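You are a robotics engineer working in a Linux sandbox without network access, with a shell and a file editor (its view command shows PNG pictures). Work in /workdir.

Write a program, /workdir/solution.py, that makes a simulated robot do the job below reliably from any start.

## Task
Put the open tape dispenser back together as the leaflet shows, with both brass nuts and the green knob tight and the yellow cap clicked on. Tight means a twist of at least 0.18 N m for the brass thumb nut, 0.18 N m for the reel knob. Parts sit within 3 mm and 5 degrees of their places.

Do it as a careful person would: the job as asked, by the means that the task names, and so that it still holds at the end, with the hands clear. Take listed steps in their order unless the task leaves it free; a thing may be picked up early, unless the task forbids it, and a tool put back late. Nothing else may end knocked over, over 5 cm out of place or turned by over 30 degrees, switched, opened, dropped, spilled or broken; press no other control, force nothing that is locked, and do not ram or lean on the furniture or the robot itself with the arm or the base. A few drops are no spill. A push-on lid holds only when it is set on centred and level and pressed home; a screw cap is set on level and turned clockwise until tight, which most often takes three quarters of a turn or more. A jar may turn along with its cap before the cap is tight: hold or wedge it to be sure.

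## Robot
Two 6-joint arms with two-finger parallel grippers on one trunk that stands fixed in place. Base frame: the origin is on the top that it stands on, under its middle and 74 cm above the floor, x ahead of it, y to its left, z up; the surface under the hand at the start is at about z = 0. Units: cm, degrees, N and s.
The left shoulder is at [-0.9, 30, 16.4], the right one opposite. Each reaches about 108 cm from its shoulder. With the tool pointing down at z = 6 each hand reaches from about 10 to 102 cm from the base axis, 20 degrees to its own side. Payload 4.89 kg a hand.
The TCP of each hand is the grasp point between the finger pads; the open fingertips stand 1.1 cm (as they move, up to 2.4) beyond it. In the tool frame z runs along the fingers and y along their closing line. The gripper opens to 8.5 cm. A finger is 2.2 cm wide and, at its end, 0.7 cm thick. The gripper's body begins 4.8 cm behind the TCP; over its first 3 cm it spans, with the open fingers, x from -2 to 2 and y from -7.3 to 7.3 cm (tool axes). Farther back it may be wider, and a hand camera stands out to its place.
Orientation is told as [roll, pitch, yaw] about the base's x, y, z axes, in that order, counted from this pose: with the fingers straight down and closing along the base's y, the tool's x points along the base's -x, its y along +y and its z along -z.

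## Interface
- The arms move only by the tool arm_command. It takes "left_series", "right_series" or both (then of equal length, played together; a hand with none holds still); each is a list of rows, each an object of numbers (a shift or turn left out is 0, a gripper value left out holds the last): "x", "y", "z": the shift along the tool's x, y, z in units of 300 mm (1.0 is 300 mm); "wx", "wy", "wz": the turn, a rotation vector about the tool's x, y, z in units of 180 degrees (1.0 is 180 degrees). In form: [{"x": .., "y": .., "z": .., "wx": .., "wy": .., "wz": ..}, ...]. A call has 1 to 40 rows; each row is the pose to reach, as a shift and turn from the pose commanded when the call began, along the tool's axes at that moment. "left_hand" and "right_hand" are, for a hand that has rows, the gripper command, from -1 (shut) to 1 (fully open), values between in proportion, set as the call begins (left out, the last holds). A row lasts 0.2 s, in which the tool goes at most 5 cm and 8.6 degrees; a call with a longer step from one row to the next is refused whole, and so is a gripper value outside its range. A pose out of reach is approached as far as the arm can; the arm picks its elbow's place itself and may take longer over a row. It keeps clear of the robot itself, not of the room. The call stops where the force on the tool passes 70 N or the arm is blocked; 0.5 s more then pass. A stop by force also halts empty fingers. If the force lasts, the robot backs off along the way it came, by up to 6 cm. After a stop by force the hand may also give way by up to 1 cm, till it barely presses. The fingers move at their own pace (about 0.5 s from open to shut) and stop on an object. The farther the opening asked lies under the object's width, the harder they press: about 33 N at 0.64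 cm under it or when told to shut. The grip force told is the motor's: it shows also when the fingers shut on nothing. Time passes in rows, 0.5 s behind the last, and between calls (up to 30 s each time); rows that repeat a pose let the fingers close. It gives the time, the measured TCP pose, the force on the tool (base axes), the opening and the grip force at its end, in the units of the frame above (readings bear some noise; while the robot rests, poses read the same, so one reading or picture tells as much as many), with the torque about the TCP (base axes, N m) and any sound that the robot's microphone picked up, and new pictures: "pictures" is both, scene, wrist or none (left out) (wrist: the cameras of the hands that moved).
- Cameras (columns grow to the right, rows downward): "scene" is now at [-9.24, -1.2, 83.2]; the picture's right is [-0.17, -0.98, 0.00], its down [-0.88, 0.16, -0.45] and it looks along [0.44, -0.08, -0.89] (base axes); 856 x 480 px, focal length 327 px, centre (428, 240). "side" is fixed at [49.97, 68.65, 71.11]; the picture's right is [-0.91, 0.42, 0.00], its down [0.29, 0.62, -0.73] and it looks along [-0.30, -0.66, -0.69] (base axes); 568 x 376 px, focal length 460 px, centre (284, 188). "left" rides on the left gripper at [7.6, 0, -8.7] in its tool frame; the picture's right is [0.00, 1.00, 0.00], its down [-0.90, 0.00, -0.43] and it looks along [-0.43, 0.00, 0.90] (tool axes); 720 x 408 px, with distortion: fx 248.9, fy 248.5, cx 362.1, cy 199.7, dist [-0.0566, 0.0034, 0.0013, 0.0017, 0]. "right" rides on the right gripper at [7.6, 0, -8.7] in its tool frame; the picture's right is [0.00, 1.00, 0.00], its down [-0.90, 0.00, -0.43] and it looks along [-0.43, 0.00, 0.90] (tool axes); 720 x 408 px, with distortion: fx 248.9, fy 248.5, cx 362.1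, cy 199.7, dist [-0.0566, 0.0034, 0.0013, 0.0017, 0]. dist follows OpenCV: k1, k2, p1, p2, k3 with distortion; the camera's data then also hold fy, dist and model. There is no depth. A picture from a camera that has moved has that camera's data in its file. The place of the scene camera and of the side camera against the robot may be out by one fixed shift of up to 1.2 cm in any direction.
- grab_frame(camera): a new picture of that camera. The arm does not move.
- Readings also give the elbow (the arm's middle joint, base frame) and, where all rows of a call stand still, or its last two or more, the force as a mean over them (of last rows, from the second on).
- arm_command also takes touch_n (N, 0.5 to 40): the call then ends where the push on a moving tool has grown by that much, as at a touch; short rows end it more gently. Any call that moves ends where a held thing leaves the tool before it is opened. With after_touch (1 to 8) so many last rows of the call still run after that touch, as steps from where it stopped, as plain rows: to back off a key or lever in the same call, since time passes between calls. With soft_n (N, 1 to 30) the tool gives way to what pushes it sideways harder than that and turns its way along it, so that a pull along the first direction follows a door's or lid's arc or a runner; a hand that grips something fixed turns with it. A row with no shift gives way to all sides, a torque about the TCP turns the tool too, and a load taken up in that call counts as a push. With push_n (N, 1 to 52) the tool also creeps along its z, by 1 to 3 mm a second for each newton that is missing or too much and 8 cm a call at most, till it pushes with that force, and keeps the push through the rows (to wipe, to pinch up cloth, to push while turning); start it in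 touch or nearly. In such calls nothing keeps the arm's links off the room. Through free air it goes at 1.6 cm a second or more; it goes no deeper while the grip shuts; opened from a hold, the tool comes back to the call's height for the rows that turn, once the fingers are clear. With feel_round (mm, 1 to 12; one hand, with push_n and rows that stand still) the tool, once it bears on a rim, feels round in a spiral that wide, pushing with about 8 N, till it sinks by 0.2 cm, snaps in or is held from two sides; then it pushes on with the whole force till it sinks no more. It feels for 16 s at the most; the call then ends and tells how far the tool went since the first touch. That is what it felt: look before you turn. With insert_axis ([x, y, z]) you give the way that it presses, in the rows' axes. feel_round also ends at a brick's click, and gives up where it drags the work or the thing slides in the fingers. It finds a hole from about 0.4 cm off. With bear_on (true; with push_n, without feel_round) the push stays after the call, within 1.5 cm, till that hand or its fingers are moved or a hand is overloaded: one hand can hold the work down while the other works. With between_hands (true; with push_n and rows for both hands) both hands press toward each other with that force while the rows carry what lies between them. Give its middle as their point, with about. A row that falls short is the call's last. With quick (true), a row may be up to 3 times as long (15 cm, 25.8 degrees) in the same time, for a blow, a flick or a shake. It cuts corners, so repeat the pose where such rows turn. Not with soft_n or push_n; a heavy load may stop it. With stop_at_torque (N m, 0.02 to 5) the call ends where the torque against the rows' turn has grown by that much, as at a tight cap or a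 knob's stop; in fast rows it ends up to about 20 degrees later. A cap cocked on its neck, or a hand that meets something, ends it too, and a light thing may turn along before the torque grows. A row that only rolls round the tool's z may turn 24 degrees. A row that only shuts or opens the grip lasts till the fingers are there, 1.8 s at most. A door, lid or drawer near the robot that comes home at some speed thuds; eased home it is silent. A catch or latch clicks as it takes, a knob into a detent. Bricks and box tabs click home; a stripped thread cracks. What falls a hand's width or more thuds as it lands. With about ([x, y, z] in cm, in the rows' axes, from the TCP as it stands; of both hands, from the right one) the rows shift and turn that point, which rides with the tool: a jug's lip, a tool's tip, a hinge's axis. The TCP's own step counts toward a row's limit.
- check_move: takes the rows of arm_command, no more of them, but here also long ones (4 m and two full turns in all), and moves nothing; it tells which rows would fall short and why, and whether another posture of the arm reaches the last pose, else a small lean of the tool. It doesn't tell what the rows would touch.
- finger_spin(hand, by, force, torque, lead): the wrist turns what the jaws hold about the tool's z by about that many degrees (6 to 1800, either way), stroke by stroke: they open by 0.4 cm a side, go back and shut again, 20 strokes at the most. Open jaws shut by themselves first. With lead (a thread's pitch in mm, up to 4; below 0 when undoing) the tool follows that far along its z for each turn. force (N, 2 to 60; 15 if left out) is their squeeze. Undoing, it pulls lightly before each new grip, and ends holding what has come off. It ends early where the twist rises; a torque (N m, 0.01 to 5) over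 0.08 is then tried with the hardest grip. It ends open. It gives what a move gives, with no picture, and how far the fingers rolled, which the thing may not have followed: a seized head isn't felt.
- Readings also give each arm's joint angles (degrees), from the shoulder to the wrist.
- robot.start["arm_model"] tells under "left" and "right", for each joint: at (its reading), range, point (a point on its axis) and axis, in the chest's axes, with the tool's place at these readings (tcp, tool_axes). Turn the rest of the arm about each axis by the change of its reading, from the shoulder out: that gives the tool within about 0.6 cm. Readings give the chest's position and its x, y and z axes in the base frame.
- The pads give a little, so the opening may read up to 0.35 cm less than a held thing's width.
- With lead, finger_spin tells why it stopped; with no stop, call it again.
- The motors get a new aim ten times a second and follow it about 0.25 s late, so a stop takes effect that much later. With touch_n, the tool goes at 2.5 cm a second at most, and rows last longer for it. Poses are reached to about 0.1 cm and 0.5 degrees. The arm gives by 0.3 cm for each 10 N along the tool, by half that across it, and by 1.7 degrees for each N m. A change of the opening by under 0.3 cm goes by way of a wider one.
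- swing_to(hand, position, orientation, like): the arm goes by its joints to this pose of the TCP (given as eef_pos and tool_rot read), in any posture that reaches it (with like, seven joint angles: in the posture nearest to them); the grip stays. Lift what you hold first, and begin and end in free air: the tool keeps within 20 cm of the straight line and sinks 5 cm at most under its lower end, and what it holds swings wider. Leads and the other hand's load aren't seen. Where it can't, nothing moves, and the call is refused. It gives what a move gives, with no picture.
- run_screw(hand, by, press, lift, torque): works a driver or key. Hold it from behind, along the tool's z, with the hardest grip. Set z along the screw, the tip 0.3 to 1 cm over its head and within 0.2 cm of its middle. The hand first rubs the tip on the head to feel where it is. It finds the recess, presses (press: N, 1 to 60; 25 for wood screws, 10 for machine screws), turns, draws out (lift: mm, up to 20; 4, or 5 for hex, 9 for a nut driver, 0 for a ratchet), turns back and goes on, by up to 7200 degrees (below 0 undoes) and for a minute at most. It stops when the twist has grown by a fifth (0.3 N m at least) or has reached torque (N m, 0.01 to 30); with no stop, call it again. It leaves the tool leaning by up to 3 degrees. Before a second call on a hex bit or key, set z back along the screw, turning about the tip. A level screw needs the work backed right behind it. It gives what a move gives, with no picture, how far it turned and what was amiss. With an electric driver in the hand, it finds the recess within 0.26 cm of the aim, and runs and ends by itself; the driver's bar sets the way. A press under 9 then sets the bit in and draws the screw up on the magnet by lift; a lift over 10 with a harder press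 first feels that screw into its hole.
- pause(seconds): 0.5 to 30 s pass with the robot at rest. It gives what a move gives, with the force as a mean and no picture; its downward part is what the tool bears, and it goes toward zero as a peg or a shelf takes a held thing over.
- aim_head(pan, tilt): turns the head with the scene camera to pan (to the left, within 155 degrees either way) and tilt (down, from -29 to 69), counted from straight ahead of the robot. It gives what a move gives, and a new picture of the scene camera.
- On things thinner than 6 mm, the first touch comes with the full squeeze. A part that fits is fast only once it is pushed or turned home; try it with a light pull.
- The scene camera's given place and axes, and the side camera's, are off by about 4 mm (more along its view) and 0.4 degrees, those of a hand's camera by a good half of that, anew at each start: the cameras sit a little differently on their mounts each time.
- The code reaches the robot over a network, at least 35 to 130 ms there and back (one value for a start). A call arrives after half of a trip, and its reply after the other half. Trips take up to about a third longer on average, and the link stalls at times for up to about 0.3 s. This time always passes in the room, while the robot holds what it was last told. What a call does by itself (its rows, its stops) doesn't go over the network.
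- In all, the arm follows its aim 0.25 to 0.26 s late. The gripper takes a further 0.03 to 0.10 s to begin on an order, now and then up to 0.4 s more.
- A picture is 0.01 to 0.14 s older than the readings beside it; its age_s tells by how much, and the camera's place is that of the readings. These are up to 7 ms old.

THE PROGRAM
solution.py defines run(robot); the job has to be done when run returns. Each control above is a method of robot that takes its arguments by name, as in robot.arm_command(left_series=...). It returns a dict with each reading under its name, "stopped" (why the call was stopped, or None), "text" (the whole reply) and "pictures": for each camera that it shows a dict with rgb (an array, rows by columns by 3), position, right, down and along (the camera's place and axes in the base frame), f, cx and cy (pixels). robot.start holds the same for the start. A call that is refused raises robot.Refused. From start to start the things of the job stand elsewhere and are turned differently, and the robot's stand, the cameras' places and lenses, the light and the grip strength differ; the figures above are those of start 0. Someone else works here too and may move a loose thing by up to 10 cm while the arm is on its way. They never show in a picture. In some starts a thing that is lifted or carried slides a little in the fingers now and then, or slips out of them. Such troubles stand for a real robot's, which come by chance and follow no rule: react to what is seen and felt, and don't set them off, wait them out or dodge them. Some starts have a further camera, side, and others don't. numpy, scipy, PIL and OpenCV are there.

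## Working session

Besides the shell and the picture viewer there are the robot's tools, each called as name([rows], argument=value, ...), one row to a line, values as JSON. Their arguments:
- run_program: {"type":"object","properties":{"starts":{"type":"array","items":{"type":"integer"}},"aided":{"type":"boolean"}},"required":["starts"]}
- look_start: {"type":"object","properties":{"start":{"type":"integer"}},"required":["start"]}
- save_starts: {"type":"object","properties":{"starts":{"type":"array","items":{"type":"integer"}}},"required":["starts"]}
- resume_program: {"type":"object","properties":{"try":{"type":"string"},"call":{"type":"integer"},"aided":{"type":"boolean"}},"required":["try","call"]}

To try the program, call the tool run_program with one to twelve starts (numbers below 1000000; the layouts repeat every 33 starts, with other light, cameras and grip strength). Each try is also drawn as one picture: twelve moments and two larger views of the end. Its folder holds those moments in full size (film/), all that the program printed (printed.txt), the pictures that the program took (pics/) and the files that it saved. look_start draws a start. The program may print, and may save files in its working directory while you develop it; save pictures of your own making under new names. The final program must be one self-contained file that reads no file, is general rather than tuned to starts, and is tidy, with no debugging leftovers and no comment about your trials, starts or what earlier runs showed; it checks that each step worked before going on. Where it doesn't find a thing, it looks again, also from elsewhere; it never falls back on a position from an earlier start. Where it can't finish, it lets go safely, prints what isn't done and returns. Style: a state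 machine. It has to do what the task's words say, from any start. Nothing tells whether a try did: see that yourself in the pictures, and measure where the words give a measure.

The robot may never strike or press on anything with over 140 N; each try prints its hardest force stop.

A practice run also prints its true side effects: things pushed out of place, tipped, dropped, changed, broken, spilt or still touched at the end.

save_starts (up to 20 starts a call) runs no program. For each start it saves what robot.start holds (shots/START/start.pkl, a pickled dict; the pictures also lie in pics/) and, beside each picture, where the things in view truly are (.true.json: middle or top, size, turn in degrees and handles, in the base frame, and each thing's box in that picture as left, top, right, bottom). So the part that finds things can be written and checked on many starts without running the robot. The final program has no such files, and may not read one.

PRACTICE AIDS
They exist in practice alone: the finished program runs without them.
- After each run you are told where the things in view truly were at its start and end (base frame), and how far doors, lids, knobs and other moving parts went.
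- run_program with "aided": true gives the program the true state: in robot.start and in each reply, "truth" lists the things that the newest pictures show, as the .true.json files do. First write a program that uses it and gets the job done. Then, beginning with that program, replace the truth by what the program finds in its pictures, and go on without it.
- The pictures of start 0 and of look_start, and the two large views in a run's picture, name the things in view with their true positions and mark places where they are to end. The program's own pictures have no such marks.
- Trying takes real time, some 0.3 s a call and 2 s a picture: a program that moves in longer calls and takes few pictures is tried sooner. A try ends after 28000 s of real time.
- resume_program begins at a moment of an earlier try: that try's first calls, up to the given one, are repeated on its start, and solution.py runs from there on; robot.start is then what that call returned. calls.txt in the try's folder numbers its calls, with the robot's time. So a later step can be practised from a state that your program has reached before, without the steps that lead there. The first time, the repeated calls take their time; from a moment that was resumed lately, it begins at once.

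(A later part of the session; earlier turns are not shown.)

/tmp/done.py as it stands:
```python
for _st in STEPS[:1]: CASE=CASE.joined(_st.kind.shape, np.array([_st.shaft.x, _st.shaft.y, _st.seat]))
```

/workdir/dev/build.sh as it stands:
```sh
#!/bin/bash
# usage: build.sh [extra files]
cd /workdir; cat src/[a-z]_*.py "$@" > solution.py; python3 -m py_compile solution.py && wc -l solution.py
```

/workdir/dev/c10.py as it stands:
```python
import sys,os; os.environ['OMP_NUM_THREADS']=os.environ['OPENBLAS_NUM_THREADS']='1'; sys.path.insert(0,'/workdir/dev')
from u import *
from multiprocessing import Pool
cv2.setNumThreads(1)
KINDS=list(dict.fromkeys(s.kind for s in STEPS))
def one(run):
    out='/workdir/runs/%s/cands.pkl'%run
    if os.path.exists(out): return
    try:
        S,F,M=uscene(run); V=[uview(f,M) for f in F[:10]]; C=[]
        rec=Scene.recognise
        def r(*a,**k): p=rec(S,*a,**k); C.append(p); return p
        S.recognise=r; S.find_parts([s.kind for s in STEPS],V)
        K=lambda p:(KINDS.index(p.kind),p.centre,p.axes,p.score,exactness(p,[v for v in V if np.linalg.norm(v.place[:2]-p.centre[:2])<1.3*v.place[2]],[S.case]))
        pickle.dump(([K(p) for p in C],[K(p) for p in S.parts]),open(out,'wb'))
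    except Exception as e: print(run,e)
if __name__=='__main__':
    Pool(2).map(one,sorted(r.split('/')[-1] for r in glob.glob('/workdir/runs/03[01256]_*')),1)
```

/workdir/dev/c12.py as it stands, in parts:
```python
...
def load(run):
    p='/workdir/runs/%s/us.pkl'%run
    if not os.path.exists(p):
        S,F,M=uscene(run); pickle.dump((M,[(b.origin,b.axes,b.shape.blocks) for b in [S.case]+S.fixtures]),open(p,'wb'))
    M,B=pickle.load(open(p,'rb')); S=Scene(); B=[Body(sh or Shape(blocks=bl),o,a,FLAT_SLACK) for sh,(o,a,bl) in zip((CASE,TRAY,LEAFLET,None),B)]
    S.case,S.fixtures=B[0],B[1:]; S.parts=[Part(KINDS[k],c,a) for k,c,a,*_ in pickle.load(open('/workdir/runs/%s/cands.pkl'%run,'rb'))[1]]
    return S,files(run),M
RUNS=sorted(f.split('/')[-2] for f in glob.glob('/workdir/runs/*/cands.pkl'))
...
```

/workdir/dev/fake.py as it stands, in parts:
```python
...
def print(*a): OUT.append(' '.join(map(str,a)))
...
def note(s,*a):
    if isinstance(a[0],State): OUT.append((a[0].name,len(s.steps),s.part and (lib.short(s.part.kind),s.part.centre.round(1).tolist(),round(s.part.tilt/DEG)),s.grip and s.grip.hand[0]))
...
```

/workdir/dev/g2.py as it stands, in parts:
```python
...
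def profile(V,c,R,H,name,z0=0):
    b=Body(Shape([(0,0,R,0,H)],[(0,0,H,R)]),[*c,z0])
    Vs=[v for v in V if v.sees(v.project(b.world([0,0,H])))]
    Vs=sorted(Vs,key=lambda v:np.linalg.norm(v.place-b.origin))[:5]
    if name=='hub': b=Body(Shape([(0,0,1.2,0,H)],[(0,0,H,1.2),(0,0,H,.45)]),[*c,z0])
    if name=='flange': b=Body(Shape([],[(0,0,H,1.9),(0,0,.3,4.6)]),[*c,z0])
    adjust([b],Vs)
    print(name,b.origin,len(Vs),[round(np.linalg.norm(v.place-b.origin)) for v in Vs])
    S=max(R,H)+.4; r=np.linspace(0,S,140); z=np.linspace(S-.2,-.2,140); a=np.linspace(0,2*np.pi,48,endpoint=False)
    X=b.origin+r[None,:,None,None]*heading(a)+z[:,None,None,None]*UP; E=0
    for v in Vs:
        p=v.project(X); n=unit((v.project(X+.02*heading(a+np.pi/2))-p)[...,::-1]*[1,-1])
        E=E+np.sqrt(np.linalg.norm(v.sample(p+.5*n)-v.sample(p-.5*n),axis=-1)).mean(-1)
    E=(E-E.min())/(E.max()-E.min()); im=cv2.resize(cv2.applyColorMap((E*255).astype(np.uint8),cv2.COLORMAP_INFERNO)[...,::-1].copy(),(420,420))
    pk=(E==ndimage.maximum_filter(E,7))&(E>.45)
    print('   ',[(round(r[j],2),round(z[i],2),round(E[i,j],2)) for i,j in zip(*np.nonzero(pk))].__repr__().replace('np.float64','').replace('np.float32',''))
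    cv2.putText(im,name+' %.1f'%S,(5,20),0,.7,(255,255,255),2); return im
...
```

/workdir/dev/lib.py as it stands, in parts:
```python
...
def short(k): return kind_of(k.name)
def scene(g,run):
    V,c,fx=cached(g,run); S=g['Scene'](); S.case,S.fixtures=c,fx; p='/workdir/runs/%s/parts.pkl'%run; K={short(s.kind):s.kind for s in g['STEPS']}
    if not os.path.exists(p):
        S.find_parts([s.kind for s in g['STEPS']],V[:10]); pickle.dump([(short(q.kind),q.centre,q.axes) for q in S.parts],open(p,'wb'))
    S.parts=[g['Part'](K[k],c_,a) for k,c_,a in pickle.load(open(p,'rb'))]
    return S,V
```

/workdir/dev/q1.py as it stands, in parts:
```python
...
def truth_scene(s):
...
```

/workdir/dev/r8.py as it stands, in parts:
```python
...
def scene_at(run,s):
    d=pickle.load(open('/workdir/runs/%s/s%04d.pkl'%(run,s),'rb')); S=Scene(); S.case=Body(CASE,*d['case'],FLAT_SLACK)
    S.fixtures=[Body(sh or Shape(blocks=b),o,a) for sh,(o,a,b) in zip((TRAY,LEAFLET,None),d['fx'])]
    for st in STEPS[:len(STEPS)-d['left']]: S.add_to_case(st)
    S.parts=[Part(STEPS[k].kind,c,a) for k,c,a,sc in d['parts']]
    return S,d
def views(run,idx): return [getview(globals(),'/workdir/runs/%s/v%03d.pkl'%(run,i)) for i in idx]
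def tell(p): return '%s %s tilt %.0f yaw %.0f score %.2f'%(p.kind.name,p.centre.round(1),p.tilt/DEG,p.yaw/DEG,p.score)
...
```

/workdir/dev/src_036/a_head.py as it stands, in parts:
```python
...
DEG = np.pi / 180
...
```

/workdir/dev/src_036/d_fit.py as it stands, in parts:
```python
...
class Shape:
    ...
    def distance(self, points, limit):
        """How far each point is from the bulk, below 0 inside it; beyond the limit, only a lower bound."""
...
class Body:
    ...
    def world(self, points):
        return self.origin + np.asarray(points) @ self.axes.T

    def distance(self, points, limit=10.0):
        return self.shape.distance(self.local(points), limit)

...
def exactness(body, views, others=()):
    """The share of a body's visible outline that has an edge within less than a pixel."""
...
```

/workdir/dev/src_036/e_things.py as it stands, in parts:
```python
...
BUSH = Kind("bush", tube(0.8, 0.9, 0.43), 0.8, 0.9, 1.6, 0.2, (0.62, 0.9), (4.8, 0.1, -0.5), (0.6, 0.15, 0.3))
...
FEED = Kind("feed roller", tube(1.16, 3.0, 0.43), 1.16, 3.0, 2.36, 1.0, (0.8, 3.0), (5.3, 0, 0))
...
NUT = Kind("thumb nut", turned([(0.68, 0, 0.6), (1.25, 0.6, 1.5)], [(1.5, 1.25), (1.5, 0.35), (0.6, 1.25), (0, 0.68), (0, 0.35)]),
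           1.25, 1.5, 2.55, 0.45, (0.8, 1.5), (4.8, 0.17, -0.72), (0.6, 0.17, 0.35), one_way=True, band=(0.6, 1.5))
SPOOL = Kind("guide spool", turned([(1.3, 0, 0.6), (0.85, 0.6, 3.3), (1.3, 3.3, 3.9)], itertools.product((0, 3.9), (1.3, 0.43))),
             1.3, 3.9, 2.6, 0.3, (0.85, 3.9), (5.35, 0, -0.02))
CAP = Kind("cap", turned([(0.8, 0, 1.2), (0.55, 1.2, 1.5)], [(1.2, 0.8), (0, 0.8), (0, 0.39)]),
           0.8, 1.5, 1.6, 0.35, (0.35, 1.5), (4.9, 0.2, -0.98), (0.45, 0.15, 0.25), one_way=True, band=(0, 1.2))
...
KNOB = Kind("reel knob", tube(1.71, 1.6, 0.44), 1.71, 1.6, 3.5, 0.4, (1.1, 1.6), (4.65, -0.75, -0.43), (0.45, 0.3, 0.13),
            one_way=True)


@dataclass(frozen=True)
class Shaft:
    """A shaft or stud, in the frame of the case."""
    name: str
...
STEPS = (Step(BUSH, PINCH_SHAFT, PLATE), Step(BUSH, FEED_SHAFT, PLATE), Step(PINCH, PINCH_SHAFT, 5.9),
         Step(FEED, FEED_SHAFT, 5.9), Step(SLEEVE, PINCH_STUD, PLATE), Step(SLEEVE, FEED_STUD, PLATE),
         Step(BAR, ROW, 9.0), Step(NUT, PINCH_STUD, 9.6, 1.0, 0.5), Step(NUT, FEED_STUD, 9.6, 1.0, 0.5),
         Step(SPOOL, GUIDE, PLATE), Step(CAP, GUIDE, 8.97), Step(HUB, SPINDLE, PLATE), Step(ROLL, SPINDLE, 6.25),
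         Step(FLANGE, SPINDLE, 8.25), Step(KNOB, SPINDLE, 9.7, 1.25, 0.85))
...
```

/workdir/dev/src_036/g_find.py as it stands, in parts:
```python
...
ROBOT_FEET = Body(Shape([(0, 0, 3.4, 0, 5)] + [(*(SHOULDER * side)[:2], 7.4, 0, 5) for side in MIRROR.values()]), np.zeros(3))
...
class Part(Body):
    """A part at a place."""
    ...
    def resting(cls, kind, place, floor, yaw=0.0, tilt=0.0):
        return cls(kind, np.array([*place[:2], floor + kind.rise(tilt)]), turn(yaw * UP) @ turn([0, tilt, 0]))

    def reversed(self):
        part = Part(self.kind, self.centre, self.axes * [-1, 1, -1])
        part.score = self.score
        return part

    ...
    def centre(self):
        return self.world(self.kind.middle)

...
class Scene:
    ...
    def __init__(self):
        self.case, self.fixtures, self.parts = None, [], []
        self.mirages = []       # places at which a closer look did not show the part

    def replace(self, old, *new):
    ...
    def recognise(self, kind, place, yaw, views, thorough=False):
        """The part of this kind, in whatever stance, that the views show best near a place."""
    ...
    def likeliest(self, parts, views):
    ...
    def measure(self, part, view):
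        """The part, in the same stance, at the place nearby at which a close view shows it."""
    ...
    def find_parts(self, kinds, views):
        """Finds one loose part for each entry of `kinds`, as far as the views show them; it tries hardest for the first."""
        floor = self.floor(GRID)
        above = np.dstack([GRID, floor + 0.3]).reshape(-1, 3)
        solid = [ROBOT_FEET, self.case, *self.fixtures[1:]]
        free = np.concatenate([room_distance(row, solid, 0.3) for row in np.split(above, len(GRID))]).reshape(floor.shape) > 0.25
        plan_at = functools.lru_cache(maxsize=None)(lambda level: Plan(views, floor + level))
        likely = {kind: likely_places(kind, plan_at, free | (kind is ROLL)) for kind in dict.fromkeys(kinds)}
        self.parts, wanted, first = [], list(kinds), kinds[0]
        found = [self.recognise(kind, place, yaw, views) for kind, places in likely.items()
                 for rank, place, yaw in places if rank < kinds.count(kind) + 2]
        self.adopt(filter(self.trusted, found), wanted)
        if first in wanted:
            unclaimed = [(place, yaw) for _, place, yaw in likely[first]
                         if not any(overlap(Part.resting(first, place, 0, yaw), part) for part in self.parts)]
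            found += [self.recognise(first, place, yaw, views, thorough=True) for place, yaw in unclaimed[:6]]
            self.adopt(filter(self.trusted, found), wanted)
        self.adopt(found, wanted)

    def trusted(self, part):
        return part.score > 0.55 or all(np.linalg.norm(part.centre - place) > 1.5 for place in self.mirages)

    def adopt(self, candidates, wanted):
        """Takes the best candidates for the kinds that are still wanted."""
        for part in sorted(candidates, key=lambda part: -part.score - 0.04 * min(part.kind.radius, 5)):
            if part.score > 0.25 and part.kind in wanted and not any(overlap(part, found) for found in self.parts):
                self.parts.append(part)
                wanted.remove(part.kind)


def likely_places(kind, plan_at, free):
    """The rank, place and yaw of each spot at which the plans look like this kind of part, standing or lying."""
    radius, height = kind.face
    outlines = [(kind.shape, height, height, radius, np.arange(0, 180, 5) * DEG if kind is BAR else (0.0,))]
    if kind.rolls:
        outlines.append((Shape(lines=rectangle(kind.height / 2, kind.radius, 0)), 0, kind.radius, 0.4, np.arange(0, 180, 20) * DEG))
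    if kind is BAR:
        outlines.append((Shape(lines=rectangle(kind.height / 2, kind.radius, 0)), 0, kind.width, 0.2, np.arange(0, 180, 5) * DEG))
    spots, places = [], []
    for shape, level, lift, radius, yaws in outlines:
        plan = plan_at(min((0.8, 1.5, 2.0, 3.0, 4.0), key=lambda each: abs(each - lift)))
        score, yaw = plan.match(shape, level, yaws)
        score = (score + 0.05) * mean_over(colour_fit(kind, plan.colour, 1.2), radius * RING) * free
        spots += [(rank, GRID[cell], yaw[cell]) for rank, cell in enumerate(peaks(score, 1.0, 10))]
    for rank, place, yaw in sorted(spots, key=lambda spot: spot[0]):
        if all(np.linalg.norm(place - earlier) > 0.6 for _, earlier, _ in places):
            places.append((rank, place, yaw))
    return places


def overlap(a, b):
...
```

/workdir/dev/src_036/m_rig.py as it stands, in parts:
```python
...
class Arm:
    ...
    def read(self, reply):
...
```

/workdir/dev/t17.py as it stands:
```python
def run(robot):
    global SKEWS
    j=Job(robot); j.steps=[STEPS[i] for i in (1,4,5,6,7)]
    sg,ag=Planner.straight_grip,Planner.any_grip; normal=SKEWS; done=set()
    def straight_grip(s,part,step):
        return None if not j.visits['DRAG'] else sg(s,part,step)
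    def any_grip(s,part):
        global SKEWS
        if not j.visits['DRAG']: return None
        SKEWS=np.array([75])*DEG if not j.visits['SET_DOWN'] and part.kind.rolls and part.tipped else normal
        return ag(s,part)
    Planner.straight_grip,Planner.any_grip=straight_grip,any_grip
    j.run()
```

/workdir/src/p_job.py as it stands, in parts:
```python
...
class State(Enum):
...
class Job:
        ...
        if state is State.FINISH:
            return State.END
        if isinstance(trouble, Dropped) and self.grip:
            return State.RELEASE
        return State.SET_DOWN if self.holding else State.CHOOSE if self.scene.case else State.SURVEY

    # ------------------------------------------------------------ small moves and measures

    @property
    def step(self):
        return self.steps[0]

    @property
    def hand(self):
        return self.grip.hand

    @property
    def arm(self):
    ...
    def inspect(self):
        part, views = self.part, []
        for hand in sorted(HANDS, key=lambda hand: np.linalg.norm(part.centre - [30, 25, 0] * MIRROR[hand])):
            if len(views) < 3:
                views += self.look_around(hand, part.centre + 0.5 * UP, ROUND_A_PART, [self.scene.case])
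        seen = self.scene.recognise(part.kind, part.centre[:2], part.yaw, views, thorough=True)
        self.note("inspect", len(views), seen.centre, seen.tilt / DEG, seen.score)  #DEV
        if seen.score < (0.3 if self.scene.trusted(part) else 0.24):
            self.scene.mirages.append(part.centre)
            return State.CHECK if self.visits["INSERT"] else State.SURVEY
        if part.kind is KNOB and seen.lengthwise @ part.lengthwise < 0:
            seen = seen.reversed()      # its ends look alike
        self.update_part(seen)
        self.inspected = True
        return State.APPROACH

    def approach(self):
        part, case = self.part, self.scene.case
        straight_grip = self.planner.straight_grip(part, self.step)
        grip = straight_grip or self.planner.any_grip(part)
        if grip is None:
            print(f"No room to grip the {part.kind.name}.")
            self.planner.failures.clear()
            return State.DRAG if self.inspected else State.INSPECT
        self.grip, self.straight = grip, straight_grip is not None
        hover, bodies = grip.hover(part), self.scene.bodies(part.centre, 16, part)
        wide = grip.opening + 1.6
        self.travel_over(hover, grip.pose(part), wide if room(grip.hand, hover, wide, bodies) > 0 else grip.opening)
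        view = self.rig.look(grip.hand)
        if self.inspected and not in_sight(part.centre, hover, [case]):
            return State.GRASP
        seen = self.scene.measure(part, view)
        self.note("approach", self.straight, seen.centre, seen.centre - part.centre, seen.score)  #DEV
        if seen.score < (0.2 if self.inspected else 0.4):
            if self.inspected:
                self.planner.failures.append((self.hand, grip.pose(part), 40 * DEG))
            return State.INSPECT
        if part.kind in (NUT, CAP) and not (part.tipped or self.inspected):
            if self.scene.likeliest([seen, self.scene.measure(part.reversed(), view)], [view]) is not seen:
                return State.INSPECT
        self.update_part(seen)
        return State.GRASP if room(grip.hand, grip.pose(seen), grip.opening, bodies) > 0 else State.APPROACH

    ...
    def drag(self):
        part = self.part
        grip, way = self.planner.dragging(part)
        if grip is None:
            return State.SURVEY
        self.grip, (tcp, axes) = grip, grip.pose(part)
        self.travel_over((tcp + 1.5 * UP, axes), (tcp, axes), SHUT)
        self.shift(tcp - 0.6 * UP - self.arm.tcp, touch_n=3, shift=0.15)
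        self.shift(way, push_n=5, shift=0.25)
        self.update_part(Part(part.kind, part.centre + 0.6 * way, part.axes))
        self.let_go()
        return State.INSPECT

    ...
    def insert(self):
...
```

```bash
cd /workdir; cat > /tmp/a.py <<'E'
import sys; sys.path.insert(0,'/workdir/dev')
from c12 import *
junk=[]; tr=[]
for run in RUNS:
    S,F,M=load(run); C,P=pickle.load(open('/workdir/runs/%s/cands.pkl'%run,'rb')); solid=[ROBOT_FEET,S.case,*S.fixtures[1:]]
    pen=lambda q:[round(float(b.distance(q.world(q.shape.points)).min()),1) for b in solid]
    tr+=[(min(pen(p)),run,p.kind.name) for p in S.parts]
    for c in C:
        q=Part(KINDS[c[0]],c[1],c[2])
        if c[3]>0.25 and not any(overlap(q,p) or np.linalg.norm(p.centre-q.centre)<1 for p in S.parts): junk.append((round(float(c[3]),2),run,lib.short(q.kind),q.centre.round(0).tolist(),round(q.tilt/DEG),pen(q)))
print(len(junk)); 
for j in sorted(junk)[::-1][:45]: print(*j)
print(sorted(tr)[:5])
E
python /tmp/a.py
```

```text
128
0.66 035_start144 spool [40.0, -5.0, 1.0] 90 [25.1, -1.7, 11.8, 35.9]
0.57 036_start157 feed [41.0, 0.0, 2.0] 0 [26.8, -1.5, 10.6, 36.9]
0.51 032_start99 feed [41.0, -4.0, 1.0] 90 [25.8, -1.2, 13.0, 35.5]
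0.51 032_start105 feed [-2.0, 67.0, 1.0] 90 [15.8, 62.1, 57.0, 49.2]
0.49 036_start155 spool [41.0, -3.0, 1.0] 90 [25.8, -1.2, 11.9, 34.1]
0.47 036_start157 feed [41.0, -2.0, 2.0] 0 [26.8, -1.8, 10.7, 38.9]
0.46 032_start105 feed [4.0, 66.0, 1.0] 90 [15.2, 59.5, 51.2, 43.4]
0.44 035_start147 feed [4.0, 67.0, 1.0] 90 [15.7, 67.4, 40.5, 43.7]
0.43 036_start153 feed [-2.0, 67.0, 1.0] 90 [15.9, 67.8, 54.7, 50.3]
0.43 032_start123 feed [4.0, 67.0, 1.0] 90 [15.3, 64.7, 48.7, 43.5]
0.43 032_start115 sleeve [30.0, -6.0, 1.0] 90 [14.5, -1.3, 18.7, 58.4]
0.42 036_start158 feed [3.0, 66.0, 1.0] 90 [15.1, 65.2, 46.0, 44.7]
0.42 036_start158 feed [-2.0, 67.0, 1.0] 90 [15.8, 67.3, 51.4, 50.2]
0.42 035_start145 feed [-2.0, 67.0, 1.0] 90 [15.9, 57.9, 54.1, 49.7]
0.42 035_start140 feed [-2.0, 67.0, 1.0] 90 [15.8, 61.1, 57.6, 49.8]
0.41 036_start159 feed [-2.0, 67.0, 1.0] 90 [15.8, 68.4, 53.7, 49.4]
0.4 036_start160 feed [4.0, 66.0, 1.0] 90 [15.1, 64.4, 50.9, 43.1]
0.4 036_start157 spool [41.0, -1.0, 2.0] 0 [26.6, -1.1, 10.7, 38.3]
0.4 036_start157 sleeve [41.0, -22.0, 1.0] 90 [25.2, 0.3, 12.0, 58.8]
0.4 035_start132 feed [-3.0, 36.0, 1.0] 90 [1.3, 47.9, 57.0, 50.3]
0.38 036_start161 feed [32.0, 42.0, 2.0] 90 [17.4, 24.5, 10.6, 9.0]
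0.38 036_start156 sleeve [49.0, -13.0, 1.0] 90 [33.5, 0.1, 5.2, 53.3]
0.38 036_start156 feed [6.0, 66.0, 1.0] 90 [15.3, 63.6, 47.6, 42.2]
0.38 035_start148 spool [41.0, 14.0, 2.0] 0 [26.5, -1.1, 8.9, 37.3]
0.38 035_start133 feed [3.0, 70.0, 1.0] 90 [19.0, 50.5, 50.6, 43.1]
0.38 032_start99 feed [-2.0, 65.0, 1.0] 90 [14.0, 72.3, 56.5, 50.4]
0.38 032_start101 spool [36.0, 2.0, 2.0] 0 [21.4, -1.1, 10.6, 39.2]
0.37 036_start160 spool [4.0, 67.0, 1.0] 90 [15.0, 64.3, 50.6, 42.8]
0.37 036_start159 feed [4.0, 67.0, 1.0] 90 [15.3, 65.9, 47.8, 43.5]
0.37 036_start156 feed [3.0, 67.0, 1.0] 90 [15.4, 64.8, 49.5, 44.1]
0.37 036_start151 feed [32.0, 42.0, 2.0] 90 [17.3, 29.2, 10.7, 8.9]
0.37 035_start140 feed [4.0, 67.0, 1.0] 90 [15.3, 59.6, 51.8, 43.9]
0.36 036_start155 feed [42.0, -5.0, 2.0] 0 [27.4, -1.7, 11.8, 36.1]
0.36 036_start153 spool [4.0, 66.0, 1.0] 90 [14.8, 64.5, 48.2, 43.9]
0.36 036_start153 feed [6.0, 66.0, 1.0] 90 [15.3, 64.0, 46.3, 41.9]
0.36 036_start153 feed [-2.0, 64.0, 1.0] 90 [12.3, 64.9, 54.4, 50.0]
0.36 036_start152 feed [41.0, -21.0, 6.0] 90 [25.6, -0.0, 11.0, 57.1]
0.36 035_start140 feed [29.0, -13.0, 6.0] 90 [14.8, -0.0, 22.4, 57.3]
0.36 035_start136 feed [4.0, 65.0, 1.0] 90 [14.0, 70.3, 47.7, 43.5]
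0.36 032_start117 feed [-2.0, 67.0, 1.0] 90 [16.3, 62.0, 47.4, 49.0]
0.35 036_start158 feed [6.0, 66.0, 1.0] 90 [15.3, 64.9, 43.7, 42.4]
0.35 035_start147 spool [0.0, 63.0, 1.0] 90 [12.5, 65.4, 44.1, 47.1]
0.35 032_start110 feed [3.0, 68.0, 1.0] 90 [16.8, 60.2, 52.3, 43.5]
0.35 032_start110 feed [-2.0, 67.0, 1.0] 90 [16.3, 62.4, 57.4, 48.6]
0.35 032_start109 spool [41.0, 14.0, 2.0] 0 [26.5, -1.1, 11.9, 36.4]
[(0.8, '032_start105', 'reel flange'), (1.9, '032_start115', 'sleeve'), (2.0, '035_start148', 'sleeve'), (2.1, '032_start109', 'guide spool'), (2.1, '032_start117', 'reel hub')]
```

```bash
cd /workdir; python - <<'E'
import sys; sys.path.insert(0,'dev'); from ed import sub
s=open('src/g_find.py').read()
a=s.index('        self.parts, wanted, first = [], list(kinds), kinds[0]'); b=s.index('def likely_places')
s=s[:a]+'''        found = [self.recognise(kind, place, yaw, views) for kind, places in likely.items()
                 for rank, place, yaw in places if rank < kinds.count(kind) + 2]
        self.parts, first = self.assign(found, kinds), kinds[0]
        if sum(part.kind is first and self.worth(part) > 0.2 for part in self.parts) < kinds.count(first):
            unclaimed = [(place, yaw) for _, place, yaw in likely[first]
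                         if not any(overlap(Part.resting(first, place, 0, yaw), part) for part in self.parts)]
            found += [self.recognise(first, place, yaw, views, thorough=True) for place, yaw in unclaimed[:6]]
            self.parts = self.assign(found, kinds)

    def doubts(self, part):
        """How often a closer look has not shown such a part at its place."""
        return sum(part.kind is mirage.kind and np.linalg.norm(part.centre - mirage.centre) < 1.5 for mirage in self.mirages)

    def worth(self, part):
        """How much a find counts: more if it is clear and large, less if it is in doubt or would reach into the case."""
        sunk = part.kind.rolls and self.case.distance(part.world(part.shape.points)).min() < -0.8
        return (part.score + 0.04 * min(part.kind.radius, 5)) ** 2 / 3.0 ** (self.doubts(part) + sunk)

    def assign(self, finds, kinds):
        """The finds, at most one for each entry of `kinds` and for each place, that together count the most."""
        worths = {part: self.worth(part) for part in finds if part.score > 0.25}

        def pick(ranked):
            parts, wanted = [], list(kinds)
            for part in ranked:
                if part.kind in wanted and not any(overlap(part, each) for each in parts):
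                    parts.append(part)
                    wanted.remove(part.kind)
            return parts
        best = sorted(worths, key=worths.get, reverse=True)
        for part in pick(best):
            without = [each for each in best if each.kind is not part.kind or not overlap(each, part)]
            best = max(best, without, key=lambda ranked: sum(map(worths.get, pick(ranked))))
        return pick(best)


'''+s[b:]
s=s.replace("# places at which a closer look did not show the part","# finds that a closer look did not bear out")
s=s.replace('''    @property
    def centre(self):''','''    def doubles(self):
        """What else a standing part could be: itself the other way up, or a part that looks like it."""
        floor = self.centre[2] - self.kind.height / 2
        alike = [Part.resting(kind, self.centre, floor) for kind in LOOK_ALIKES.get(self.kind, ())]
        return alike + [self.reversed()] * (self.kind in (NUT, CAP))

    @property
    def centre(self):''')
open('src/g_find.py','w').write(s)
sub('e_things.py','''            one_way=True)


@dataclass(frozen=True)
class Shaft''','''            one_way=True)
LOOK_ALIKES = {BUSH: (CAP,), FEED: (SPOOL,)}


@dataclass(frozen=True)
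class Shaft''')
sub('p_job.py','''        if seen.score < (0.3 if self.scene.trusted(part) else 0.24):
            self.scene.mirages.append(part.centre)
''','''        doubts = self.scene.doubts(part)
        rivals = [self.scene.recognise(kind, seen.centre[:2], 0.0, views) for kind in LOOK_ALIKES.get(part.kind, ()) if doubts < 2]
        self.note("rivals", [(each.kind.name, each.score, exactness(each, views, [self.scene.case])) for each in [seen, *rivals]])  #DEV
        if seen.score < (0.24 if doubts else 0.3) or self.scene.likeliest([seen, *rivals], views) is not seen:
            self.scene.mirages.append(part)
''')
sub('p_job.py','''        if part.kind in (NUT, CAP) and not (part.tipped or self.inspected):
            if self.scene.likeliest([seen, self.scene.measure(part.reversed(), view)], [view]) is not seen:
                return State.INSPECT
''','''        rivals = [self.scene.measure(double, view) for double in part.doubles() if not (part.tipped or self.inspected)]
        if self.scene.likeliest([seen, *rivals], [view]) is not seen:
            return State.INSPECT
''')
E
cat > /tmp/a.py <<'E'
import sys,time; sys.path.insert(0,'/workdir/dev')
from c12 import *
rng=np.random.default_rng(0); K=[s.kind for s in STEPS]; bad=Counter(); t=time.time()
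for run in RUNS:
    S,F,M=load(run); C,P=pickle.load(open('/workdir/runs/%s/cands.pkl'%run,'rb'))
    for noise in (0,0.07,0.07,0.07):
        fs=[]
        for c in C: q=Part(KINDS[c[0]],c[1],c[2]); q.score=c[3]+noise*rng.normal(); fs.append(q)
        A=S.assign(fs,K)
        miss=[lib.short(p.kind) for p in S.parts if not any(a.kind is p.kind and np.linalg.norm(a.centre-p.centre)<1.2 for a in A)]
        if miss: print(run,noise,miss,[tell(a) for a in A if not any(a.kind is p.kind and np.linalg.norm(a.centre-p.centre)<1.2 for p in S.parts)])
print((time.time()-t)/144)
E
python /tmp/a.py
```

```text
035_start140 0.07 ['feed'] ['feed roller [-1.7 66.7  1.2] tilt 90 yaw 90 score 0.56']
036_start159 0.07 ['feed'] ['feed roller [ 3.6 66.5  1.2] tilt 90 yaw 66 score 0.46']
0.28273311422930825
```

```bash
cd /workdir; cat > dev/c14.py <<'E'
import sys,time,re; sys.path.insert(0,'/workdir/dev')
from c12 import *
def cases():
    for f in sorted(glob.glob('/workdir/runs/0[23]*/log.txt')):
        run=f.split('/')[-2]; n=0
        if run<'027': continue
        for m in re.finditer(r'## (\d+) \d+ INSPECT (bush|feed).*\n((?:[ v].*\n)*)# inspect (\d+) \[([^\]]*)\] (\S+) (\S+)',open(f).read()):
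            idx=[int(x) for x in re.findall(r'^view (\d+)',m[3],re.M)]
            if float(m[7])>0.3 and n<4 and all(os.path.exists('/workdir/runs/%s/v%03d.pkl'%(run,i)) for i in idx): n+=1; yield run,int(m[1]),m[2],idx,np.array(m[5].split(),float),re.findall(r'true (\[.*?\] tilt \d+)',m[3])[:1]
def one(c):
    run,s,k,idx,ctr,tr=c; S,d=scene_at(run,s); V=views(run,idx); kind=BUSH if k=='bush' else FEED
    a=S.recognise(kind,ctr[:2],0,V,True); b=S.recognise(LOOK_ALIKES[kind][0],a.centre[:2],0,V); m=lambda p:exactness(p,V,[S.case])+0.3*p.score
    return '%s %d %s | rival %.2f tilt %.0f lead %.2f %s'%(run,s,tell(a),b.score,b.tilt/DEG,m(a)-m(b),tr)
if __name__=='__main__':
    for o in Pool(2).imap(one,list(cases())): print(o)
E
time timeout 570 python dev/c14.py
```

```text
027_start17 65 bush [27.3 54.4  1.2] tilt 0 yaw -0 score 0.63 | rival 0.56 tilt 180 lead 0.06 ['[27.3, 54.5, 1.3] tilt 0']
027_start17 116 bush [24.6 -8.4  0.8] tilt 90 yaw 91 score 0.44 | rival 0.29 tilt 0 lead 0.11 ['[24.7, -8.5, 0.7] tilt 90']
027_start18 102 feed roller [18.3 44.3  1.5] tilt 0 yaw -0 score 0.71 | rival 0.24 tilt 0 lead 0.54 ['[18.2, 44.4, 1.5] tilt 0']
027_start26 56 bush [39.6  8.9  0.8] tilt 41 yaw -90 score 0.63 | rival 0.44 tilt 0 lead 0.17 ['[39.5, 8.9, 0.8] tilt 43']
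027_start30 59 bush [44.3 17.3  0.7] tilt 35 yaw -0 score 0.57 | rival 0.19 tilt 32 lead 0.09 ['[44.4, 17.4, 0.9] tilt 43']
029_start26 66 bush [39.6  8.9  0.7] tilt 42 yaw -90 score 0.64 | rival 0.45 tilt 0 lead 0.18 ['[39.5, 8.9, 0.8] tilt 43']
030_start34 72 bush [34.1 40.2  1.2] tilt 0 yaw -0 score 0.72 | rival 0.24 tilt 0 lead 0.31 ['[34.1, 40.2, 1.3] tilt 0']
030_start39 61 bush [ 7.4 29.   0.4] tilt 0 yaw -0 score 0.57 | rival 0.07 tilt 0 lead 0.17 ['[7.4, 29.0, 0.5] tilt 0']
030_start39 327 feed roller [ 22.2 -10.5   1.8] tilt 29 yaw 90 score 0.62 | rival 0.23 tilt 0 lead 0.25 ['[30.2, -11.0, 7.4] tilt 0']
030_start92 67 bush [39.5  8.9  0.8] tilt 42 yaw -90 score 0.63 | rival 0.43 tilt 0 lead 0.15 ['[39.5, 8.9, 0.8] tilt 43']
031_start80 117 bush [23.8 40.5  0.8] tilt 90 yaw 89 score 0.55 | rival 0.24 tilt 90 lead 0.25 ['[23.8, 40.5, 0.7] tilt 90']
031_start82 59 bush [47.   6.2  0.4] tilt 0 yaw -0 score 0.68 | rival 0.46 tilt 0 lead 0.22 ['[47.0, 6.3, 0.5] tilt 0']
031_start93 89 bush [15.6  1.6  0.4] tilt 0 yaw -0 score 0.74 | rival 0.44 tilt 0 lead 0.27 ['[15.6, 1.6, 0.5] tilt 0']
035_start132 98 bush [20.8 21.2  0.4] tilt 0 yaw -0 score 0.78 | rival 0.66 tilt 0 lead 0.21 []
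035_start132 141 feed roller [45.3  1.7  1.2] tilt 90 yaw 0 score 0.63 | rival 0.34 tilt 90 lead 0.33 []
035_start133 123 feed roller [16.2  2.   1.5] tilt 0 yaw -0 score 0.66 | rival 0.13 tilt 0 lead 0.56 []
035_start137 79 bush [53.7 29.8  0.4] tilt 0 yaw -0 score 0.75 | rival 0.65 tilt 0 lead 0.20 []
035_start137 151 feed roller [17.7 45.1  1.5] tilt 0 yaw -0 score 0.77 | rival 0.25 tilt 0 lead 0.65 []
035_start141 59 bush [44.4 37.8  0.8] tilt 43 yaw 0 score 0.59 | rival 0.25 tilt 32 lead 0.19 []
035_start146 64 bush [23.8 40.5  0.8] tilt 90 yaw 90 score 0.52 | rival 0.33 tilt 90 lead 0.21 []
035_start148 60 bush [47.   6.2  0.4] tilt 0 yaw -0 score 0.77 | rival 0.58 tilt 0 lead 0.25 []
037_start150 42 bush [48.4 23.8  0.4] tilt 0 yaw -0 score 0.84 | rival 0.57 tilt 0 lead 0.24 ['[48.4, 23.8, 0.5] tilt 0']
037_start150 55 bush [50.3 24.8  0.4] tilt 0 yaw -0 score 0.84 | rival 0.57 tilt 0 lead 0.28 ['[50.3, 24.8, 0.5] tilt 0']
037_start150 80 bush [15.9 35.   0.4] tilt 0 yaw -0 score 0.63 | rival 0.24 tilt 0 lead 0.24 ['[15.9, 35.0, 0.5] tilt 0']
038_start150 44 bush [13.2 -9.3  0.7] tilt 10 yaw -120 score 0.56 | rival 0.87 tilt 0 lead -0.27 ['[30.4, -9.0, 5.5] tilt 0']
038_start150 58 bush [ 10.2 -10.9   0.7] tilt 10 yaw -150 score 0.51 | rival 0.88 tilt 0 lead -0.32 ['[30.4, -9.0, 5.5] tilt 0']
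038_start150 78 bush [16.  -8.1  0.7] tilt 10 yaw -150 score 0.58 | rival 0.87 tilt 0 lead -0.27 ['[30.4, -9.0, 5.5] tilt 0']
038_start150 123 bush [15.9 -8.   0.7] tilt 11 yaw -120 score 0.58 | rival 0.87 tilt 0 lead -0.28 ['[30.4, -9.0, 5.5] tilt 0']
real	0m8.560s
user	0m14.665s
sys	0m1.443s
```

```bash
cd /workdir; dev/build.sh dev/rec.py /tmp/done.py dev/t17.py
```

```text
1898 solution.py
```

resume_program(try="037_start150", call=95, aided=true)

```text
start 150: the program ran to its end; ended at 535 s after 142 calls; force stops 0; side effects: none; picture: runs/039_start150/film.png
truly, at the start (base frame, cm): open dispenser case middle [32.8, -1.5, 5.6], turned 82.0 degrees; pillar sleeve middle [45.1, 27.6, 2.0], turned 18.0 degrees; brass bush middle [48.4, 23.8, 0.5], turned 35.0 degrees; pillar sleeve middle [28.8, 41.5, 0.7], turned -176.0 degrees; ribbed feed roller middle [18.2, 44.4, 1.5], turned -166.0 degrees; rubber pinch roller middle [35.8, 22.2, 2.3], turned 48.0 degrees; bridge bar middle [40.7, 27.0, 2.3], turned 0.0 degrees; guide spool middle [46.9, 8.6, 2.0], turned 4.0 degrees; reel hub middle [36.2, -19.5, 2.3], turned -89.0 degrees; small tape roll middle [40.2, -32.6, 1.0], turned 106.0 degrees; reel flange middle [25.8, -32.4, 0.8], turned 27.0 degrees; brass thumb nut middle [28.5, 25.2, 1.6], turned 169.0 degrees; brass thumb nut middle [13.5, 25.2, 0.8], turned 43.0 degrees; shaft cap middle [13.1, -9.4, 0.7], turned 178.0 degrees; reel knob middle [16.9, -1.3, 0.8], turned 162.0 degrees; dispenser leaflet middle [62.9, 0.3, 13.3], turned -85.0 degrees
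truly, at the end (base frame, cm): open dispenser case middle [32.8, -1.4, 5.6], turned 81.0 degrees; brass bush middle [14.8, 35.2, 0.5], turned 64.0 degrees; pillar sleeve middle [45.1, 27.6, 2.0], turned 18.0 degrees; brass bush middle [30.4, -9.0, 5.5], turned 14.0 degrees; pillar sleeve middle [28.8, 41.5, 0.7], turned -176.0 degrees; ribbed feed roller middle [18.2, 44.4, 1.5], turned -166.0 degrees; rubber pinch roller middle [35.8, 22.2, 2.3], turned 48.0 degrees; bridge bar middle [40.7, 27.0, 2.3], turned 0.0 degrees; guide spool middle [46.9, 8.6, 2.0], turned 4.0 degrees; reel hub middle [36.2, -19.5, 2.3], turned -89.0 degrees; small tape roll middle [40.2, -32.6, 1.0], turned 106.0 degrees; reel flange middle [25.8, -32.4, 0.8], turned 27.0 degrees; brass thumb nut middle [28.5, 25.2, 1.6], turned 169.0 degrees; brass thumb nut middle [13.5, 25.2, 0.8], turned 43.0 degrees; shaft cap middle [13.1, -9.4, 0.7], turned 178.0 degrees; reel knob middle [16.9, -1.3, 0.8], turned 162.0 degrees
No room to grip the bush.
No room to grip the bush.
No room to grip the bush.
No room to grip the bush.
Trouble in approach, with 5 steps to go: out of reach
No room to grip the bush.
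No room to grip the bush.
Trouble in drag, with 5 steps to go: out of reach
No room to grip the bush.
No room to grip the bush.
Trouble in drag, with 5 steps to go: out of reach
No room to grip the bush.
No room to grip the bush.
Trouble in drag, with 5 steps to go: out of reach
No room to grip the bush.
No room to grip the bush.
Giving up: drag was tried too often.
Not done: bush on the feed shaft; sleeve on the pinch-side stud; sleeve on the feed-side stud; bridge bar on the row of shafts; thumb nut on the pinch-side stud
```

```bash
cd /workdir; cp dev/solution_036.py solution.py; L=runs/039_start150/log.txt; grep "^##\|^# \|^[A-Z]\|out of reach" $L | sed 's/ F\[.*g[0-9]* / /; s/hand out of reach, approached as far as the arm can//; s/np.float64//g' | cut -c1-220 | head -60
```

```text
## 0 0 SURVEY bush on the feed shaft
  207.3 l n9 {} -> [14.9  34.21  3.32] [0.3, 46.1, -44.9] ["left : row 1 (row 1: the arm would meet the robot's body; short by 4.2 cm and 0.0 degrees)"]
  207.3 r n9 {} -> [ 44.55 -67.03  34.33] [0.1, -0.2, -50.2] ["left : row 1 (row 1: the arm would meet the robot's body; short by 4.2 cm and 0.0 degrees)"]
  208.9 l n13 {'left_hand': -0.86} -> [14.91 34.21  3.32] [0.3, 46.1, -44.9] ["left : row 1 (row 1: the arm would meet the robot's body; short by 3.9 cm and 0.0 degrees)"]
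# survey case [32.76 -1.45  0.  ] 0.52
## 44 288 CHOOSE bush on the feed shaft
## 44 288 APPROACH bush on the feed shaft
No room to grip the bush.
## 44 288 INSPECT bush on the feed shaft
# inspect 4 [14.75 35.22  0.45] 0.0 0.58
# rivals [('bush', (0.5814251693051076), (0.5437707925701887)), ('cap', (0.19023694317878626), (0.4797156666847352))]
## 52 311 APPROACH bush on the feed shaft
No room to grip the bush.
## 52 311 DRAG bush on the feed shaft
## 52 311 SURVEY bush on the feed shaft
# survey case [32.85 -1.4   0.  ] 0.56
## 73 349 CHOOSE bush on the feed shaft
## 73 349 APPROACH bush on the feed shaft
No room to grip the bush.
## 73 349 INSPECT bush on the feed shaft
# inspect 4 [14.73 35.22  0.45] 0.0 0.6
# rivals [('bush', (0.6042321661943792), (0.5578469049833695)), ('cap', (0.23264267543056166), (0.49279065983555903))]
## 82 378 APPROACH bush on the feed shaft
No room to grip the bush.
## 82 378 DRAG bush on the feed shaft
## 82 378 SURVEY bush on the feed shaft
# survey case [32.83 -1.4   0.  ] 0.57
## 103 418 CHOOSE bush on the feed shaft
## 103 418 APPROACH bush on the feed shaft
  435.9 r n22 {'right_hand': 0.08} -> [15.75 34.4   8.63] [0.1, 52.0, -38.3] ["right : row 20 (row 20: the arm would meet the robot's body; short by 0.9 cm and 0.0 degrees)"]
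Trouble in approach, with 5 steps to go: out of reach
## 105 436 CHOOSE bush on the feed shaft
## 105 436 APPROACH bush on the feed shaft
No room to grip the bush.
## 105 436 INSPECT bush on the feed shaft
# inspect 4 [14.78 35.22  0.45] 0.0 0.6
# rivals [('bush', (0.6028627519941842), (0.5816336133290635)), ('cap', (0.21326553793009162), (0.5112854442299607))]
## 114 463 APPROACH bush on the feed shaft
No room to grip the bush.
## 114 463 DRAG bush on the feed shaft
  470.3 l n32 {'left_hand': -1.0} -> [15.49 34.64  9.07] [-0.5, 52.1, -45.1] ["left : row 29 (row 29: the arm would meet the robot's body; short by 0.8 cm and 0.0 degrees)"]
Trouble in drag, with 5 steps to go: out of reach
## 115 470 CHOOSE bush on the feed shaft
## 115 470 APPROACH bush on the feed shaft
No room to grip the bush.
## 115 470 INSPECT bush on the feed shaft
# inspect 4 [14.76 35.2   0.45] 0.0 0.61
# rivals [('bush', (0.6101058259290328), (0.5483232558818794)), ('cap', (0.24414438145418427), (0.507110334597839))]
## 123 486 APPROACH bush on the feed shaft
No room to grip the bush.
## 123 486 DRAG bush on the feed shaft
  493.7 l n32 {'left_hand': -1.0} -> [15.7  34.18  8.61] [0.2, 52.0, -45.1] ["left : row 30 (row 30: the arm would meet the robot's body; short by 3.7 cm and 0.0 degrees)"]
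Trouble in drag, with 5 steps to go: out of reach
## 124 494 CHOOSE bush on the feed shaft
## 124 494 APPROACH bush on the feed shaft
No room to grip the bush.
## 124 494 INSPECT bush on the feed shaft
# inspect 4 [14.77 35.21  0.45] 0.0 0.64
# rivals [('bush', (0.6364643491255209), (0.5909100248684648)), ('cap', (0.25762308051179356), (0.5080574797492965))]
## 132 509 APPROACH bush on the feed shaft
```

```bash
cd /workdir; cat dev/moves.py; timeout 300 python dev/moves.py 2>&1 | tail -40
```

```text
import sys; sys.path[:0]=['/workdir/dev']
import lib,glob,pickle,numpy as np
for run in sys.argv[1:]:
    seen={}; out=[]
    for f in sorted(glob.glob(run+'/v*.pkl')):
        d=pickle.load(open(f,'rb')); tcps=[a[0] for a in d['arms'].values()]
        for t in d['truth'] or []:
            c=np.array(t['centre']); L=seen.setdefault(t['name'],[])
            if c[2]<4.5 or 'case' in t['name']:
                if not any(np.linalg.norm(c-o)<1.2 for o in L):
                    if int(f[-7:-4])>17: out.append((int(f[-7:-4]),t['name'].split()[-1],c[:2].tolist(),t.get('tilt'),'d%.0f'%min([np.linalg.norm(c-o) for o in L]+[99])))
                    L.append(c)
    print(run[5:],str(out).replace("'",''))
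```

```bash
cd /workdir; timeout 300 python dev/moves.py runs/023* runs/026* runs/030* runs/031* 2>&1 | cut -c1-330; python - <<'E'
import sys; sys.path[:0]=['/workdir/dev','/workdir']
exec(open('/workdir/dev/q1.py').read().split("if __name__")[0])
D=[]
for n in range(33):
    S=truth_scene(n)[0]
    D+=[(round(float(np.hypot(p.centre[0]-6,abs(p.centre[1])-42)),1),n,p.kind.name,p.kind.radius) for p in S.parts]
print(sorted(D)[:14])
E
```

```text
023_start33 []
023_start36 []
023_start38 []
023_start40 []
023_start42 []
023_start44 []
023_start50 []
023_start51 []
023_start52 []
023_start54 []
023_start59 []
023_start63 []
026_start0 [(36, roller, [35.9, 35.0], 180, d35), (46, sleeve, [40.2, 34.2], 0, d7), (85, flange, [36.2, -50.0], 0, d3), (91, knob, [36.2, -44.1], 0, d14)]
026_start11 [(56, nut, [18.1, 14.1], 0, d12)]
026_start17 [(33, bush, [15.9, -4.1], 0, d60), (85, sleeve, [27.8, -5.9], 90, d33), (91, sleeve, [28.1, -6.0], 0, d1)]
026_start18 []
026_start19 []
026_start21 [(32, roller, [35.8, 48.0], 0, d7), (50, sleeve, [38.0, 43.9], 0, d7), (64, nut, [45.9, 7.2], 0, d4), (88, nut, [42.5, 7.4], 180, d3)]
026_start26 [(32, bush, [16.1, 8.0], 0, d14), (48, sleeve, [43.8, -2.8], 0, d6), (48, roll, [57.5, -45.4], 0, d6)]
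026_start3 [(20, bush, [42.0, 50.1], 0, d3), (34, roller, [35.7, 50.4], 0, d3), (40, roller, [36.1, 50.1], 0, d9), (70, cap, [16.0, 8.0], 0, d6)]
026_start30 [(28, bush, [40.2, 43.7], 0, d27)]
026_start5 [(36, roller, [17.9, 14.1], 0, d28), (42, roller, [18.2, 14.2], 0, d31)]
026_start7 [(18, bush, [32.6, 21.3], 0, d8), (83, cap, [42.4, -17.9], 0, d40), (101, knob, [36.0, -44.0], 0, d11)]
026_start9 [(28, bush, [42.0, 49.8], 0, d12)]
030_start34 [(20, bush, [15.9, 2.0], 0, d28), (38, roller, [15.7, 2.2], 0, d52), (67, cap, [28.9, -1.9], 0, d6)]
030_start39 [(29, bush, [36.0, 46.3], 0, d17)]
030_start45 [(72, flange, [36.0, -50.0], 0, d18)]
030_start53 [(30, roll, [63.8, 88.0], 0, d99), (56, spool, [35.9, -50.4], 0, d21)]
030_start58 [(52, nut, [18.0, -2.0], 0, d6), (74, flange, [36.0, -48.0], 0, d15)]
030_start61 [(48, nut, [19.7, -8.2], 180, d2), (64, nut, [19.9, -6.3], 0, d2), (99, knob, [33.7, -30.0], 0, d17)]
030_start62 [(20, bush, [42.0, 34.0], 0, d11), (30, roller, [42.1, 34.0], 0, d30), (44, sleeve, [44.1, 36.0], 0, d30)]
030_start92 [(32, bush, [16.0, 7.8], 0, d14), (88, flange, [36.1, -33.9], 0, d17)]
031_start70 [(90, flange, [35.7, -48.0], 0, d9)]
031_start74 [(65, cap, [30.1, -22.0], 0, d22)]
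031_start79 [(73, flange, [35.9, -40.0], 0, d4)]
031_start80 [(58, bush, [45.9, 32.1], 180, d10), (64, roller, [35.8, 47.9], 0, d7)]
031_start81 [(58, roll, [63.8, 93.0], 0, d99), (77, flange, [35.9, -50.1], 0, d5)]
031_start82 []
031_start88 [(44, bar, [36.2, 31.8], 0, d5)]
031_start89 [(66, roll, [49.3, -49.4], 0, d6), (83, roll, [46.3, -30.8], 10, d19), (108, flange, [36.1, -49.9], 0, d21)]
031_start90 [(26, roller, [15.9, 13.8], 10, d8), (59, sleeve, [36.0, 43.9], 0, d4), (63, roll, [63.8, 93.0], 0, d99), (86, cap, [35.9, -44.1], 0, d7), (107, flange, [32.0, -26.0], 0, d16)]
031_start93 [(18, bush, [32.4, 13.0], 0, d5)]
031_start97 [(24, bush, [46.0, 28.1], 0, d25), (28, roller, [-3.0, 12.9], 0, d9), (57, sleeve, [46.0, 34.0], 0, d4), (99, roll, [53.8, 93.0], 0, d99), (100, knob, [32.0, -25.9], 0, d32)]
031_start98 [(52, nut, [20.0, 11.8], 0, d27)]
[(11.9, 29, 'sleeve', 0.77), (12.0, 30, 'feed roller', 1.16), (12.1, 5, 'feed roller', 1.16), (12.1, 18, 'bush', 0.8), (12.4, 18, 'feed roller', 1.16), (12.8, 6, 'reel flange', 4.6), (13.1, 1, 'bush', 0.8), (13.1, 32, 'thumb nut', 1.25), (13.2, 31, 'bush', 0.8), (13.3, 20, 'guide spool', 1.3), (13.5, 28, 'reel knob', 1.71), (13.9, 10, 'sleeve', 0.77), (13.9, 29, 'pinch roller', 1.19), (15.0, 26, 'reel flange', 4.6)]
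```

```bash
cd /workdir; python - <<'E'
import sys; sys.path.insert(0,'dev'); from ed import sub
sub('p_job.py','''            self.planner.failures.clear()
            return State.DRAG if''','''            return State.DRAG if''')
sub('p_job.py','''        if grip is None:
            return State.SURVEY
''','''        if grip is None:
            self.planner.failures.clear()
            return State.SURVEY
''')
sub('p_job.py','''part.centre + 0.6 * way, part.axes))
''','''part.centre + 0.7 * (self.arm.tcp - tcp) * [1, 1, 0], part.axes))
        self.planner.failures.clear()
''')
E
sed -i 's/for i in (1,4,5,6,7)/for i in (4,5,6,7)/' dev/t17.py; dev/build.sh dev/rec.py dev/t17.py
```

```text
1898 solution.py
```

resume_program(try="036_start150", call=1, aided=true)

```text
start 150: the program ran to its end; ended at 733 s after 274 calls; force stops 2, the hardest at 70 N; side effects: none; picture: runs/040_start150/film.png
truly, at the start (base frame, cm): open dispenser case middle [32.8, -1.5, 5.6], turned 82.0 degrees; pillar sleeve middle [45.1, 27.6, 2.0], turned 18.0 degrees; brass bush middle [48.4, 23.8, 0.5], turned 35.0 degrees; pillar sleeve middle [28.8, 41.5, 0.7], turned -176.0 degrees; ribbed feed roller middle [18.2, 44.4, 1.5], turned -166.0 degrees; rubber pinch roller middle [35.8, 22.2, 2.3], turned 48.0 degrees; bridge bar middle [40.7, 27.0, 2.3], turned 0.0 degrees; guide spool middle [46.9, 8.6, 2.0], turned 4.0 degrees; reel hub middle [36.2, -19.5, 2.3], turned -89.0 degrees; small tape roll middle [40.2, -32.6, 1.0], turned 106.0 degrees; reel flange middle [25.8, -32.4, 0.8], turned 27.0 degrees; brass thumb nut middle [28.5, 25.2, 1.6], turned 169.0 degrees; brass thumb nut middle [13.5, 25.2, 0.8], turned 43.0 degrees; shaft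 cap middle [13.1, -9.4, 0.7], turned 178.0 degrees; reel knob middle [16.9, -1.3, 0.8], turned 162.0 degrees; dispenser leaflet middle [62.9, 0.3, 13.3], turned -85.0 degrees
truly, at the end (base frame, cm): open dispenser case middle [32.7, -1.4, 5.6], turned 81.0 degrees; brass bush middle [15.9, 35.0, 0.5], turned 53.0 degrees; pillar sleeve middle [25.9, -8.3, 7.0], turned -29.0 degrees; brass bush middle [48.4, 23.8, 0.5], turned 35.0 degrees; pillar sleeve middle [37.0, -10.0, 7.0], turned -72.0 degrees; ribbed feed roller middle [18.2, 44.4, 1.5], turned -166.0 degrees; rubber pinch roller middle [35.8, 22.2, 2.3], turned 48.0 degrees; bridge bar middle [31.4, -9.1, 9.3], turned 80.0 degrees; guide spool middle [46.9, 8.6, 2.0], turned 4.0 degrees; reel hub middle [36.2, -19.5, 2.3], turned -89.0 degrees; small tape roll middle [40.2, -32.6, 1.0], turned 106.0 degrees; reel flange middle [25.8, -32.4, 0.8], turned 27.0 degrees; brass thumb nut middle [25.9, -8.2, 10.3], turned 125.0 degrees; brass thumb nut middle [13.5, 25.2, 0.8], turned 43.0 degrees; shaft cap middle [13.1, -9.4, 0.7], turned 178.0 degrees; reel knob middle [16.9, -1.3, 0.8], turned 162.0 degrees
No room to grip the sleeve.
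No room to grip the sleeve.
No room to grip the sleeve.
No room to grip the bridge bar.
No room to grip the bridge bar.
No room to grip the thumb nut.
No room to grip the thumb nut.
No room to grip the thumb nut.
No room to grip the thumb nut.
The dispenser is put together.
```

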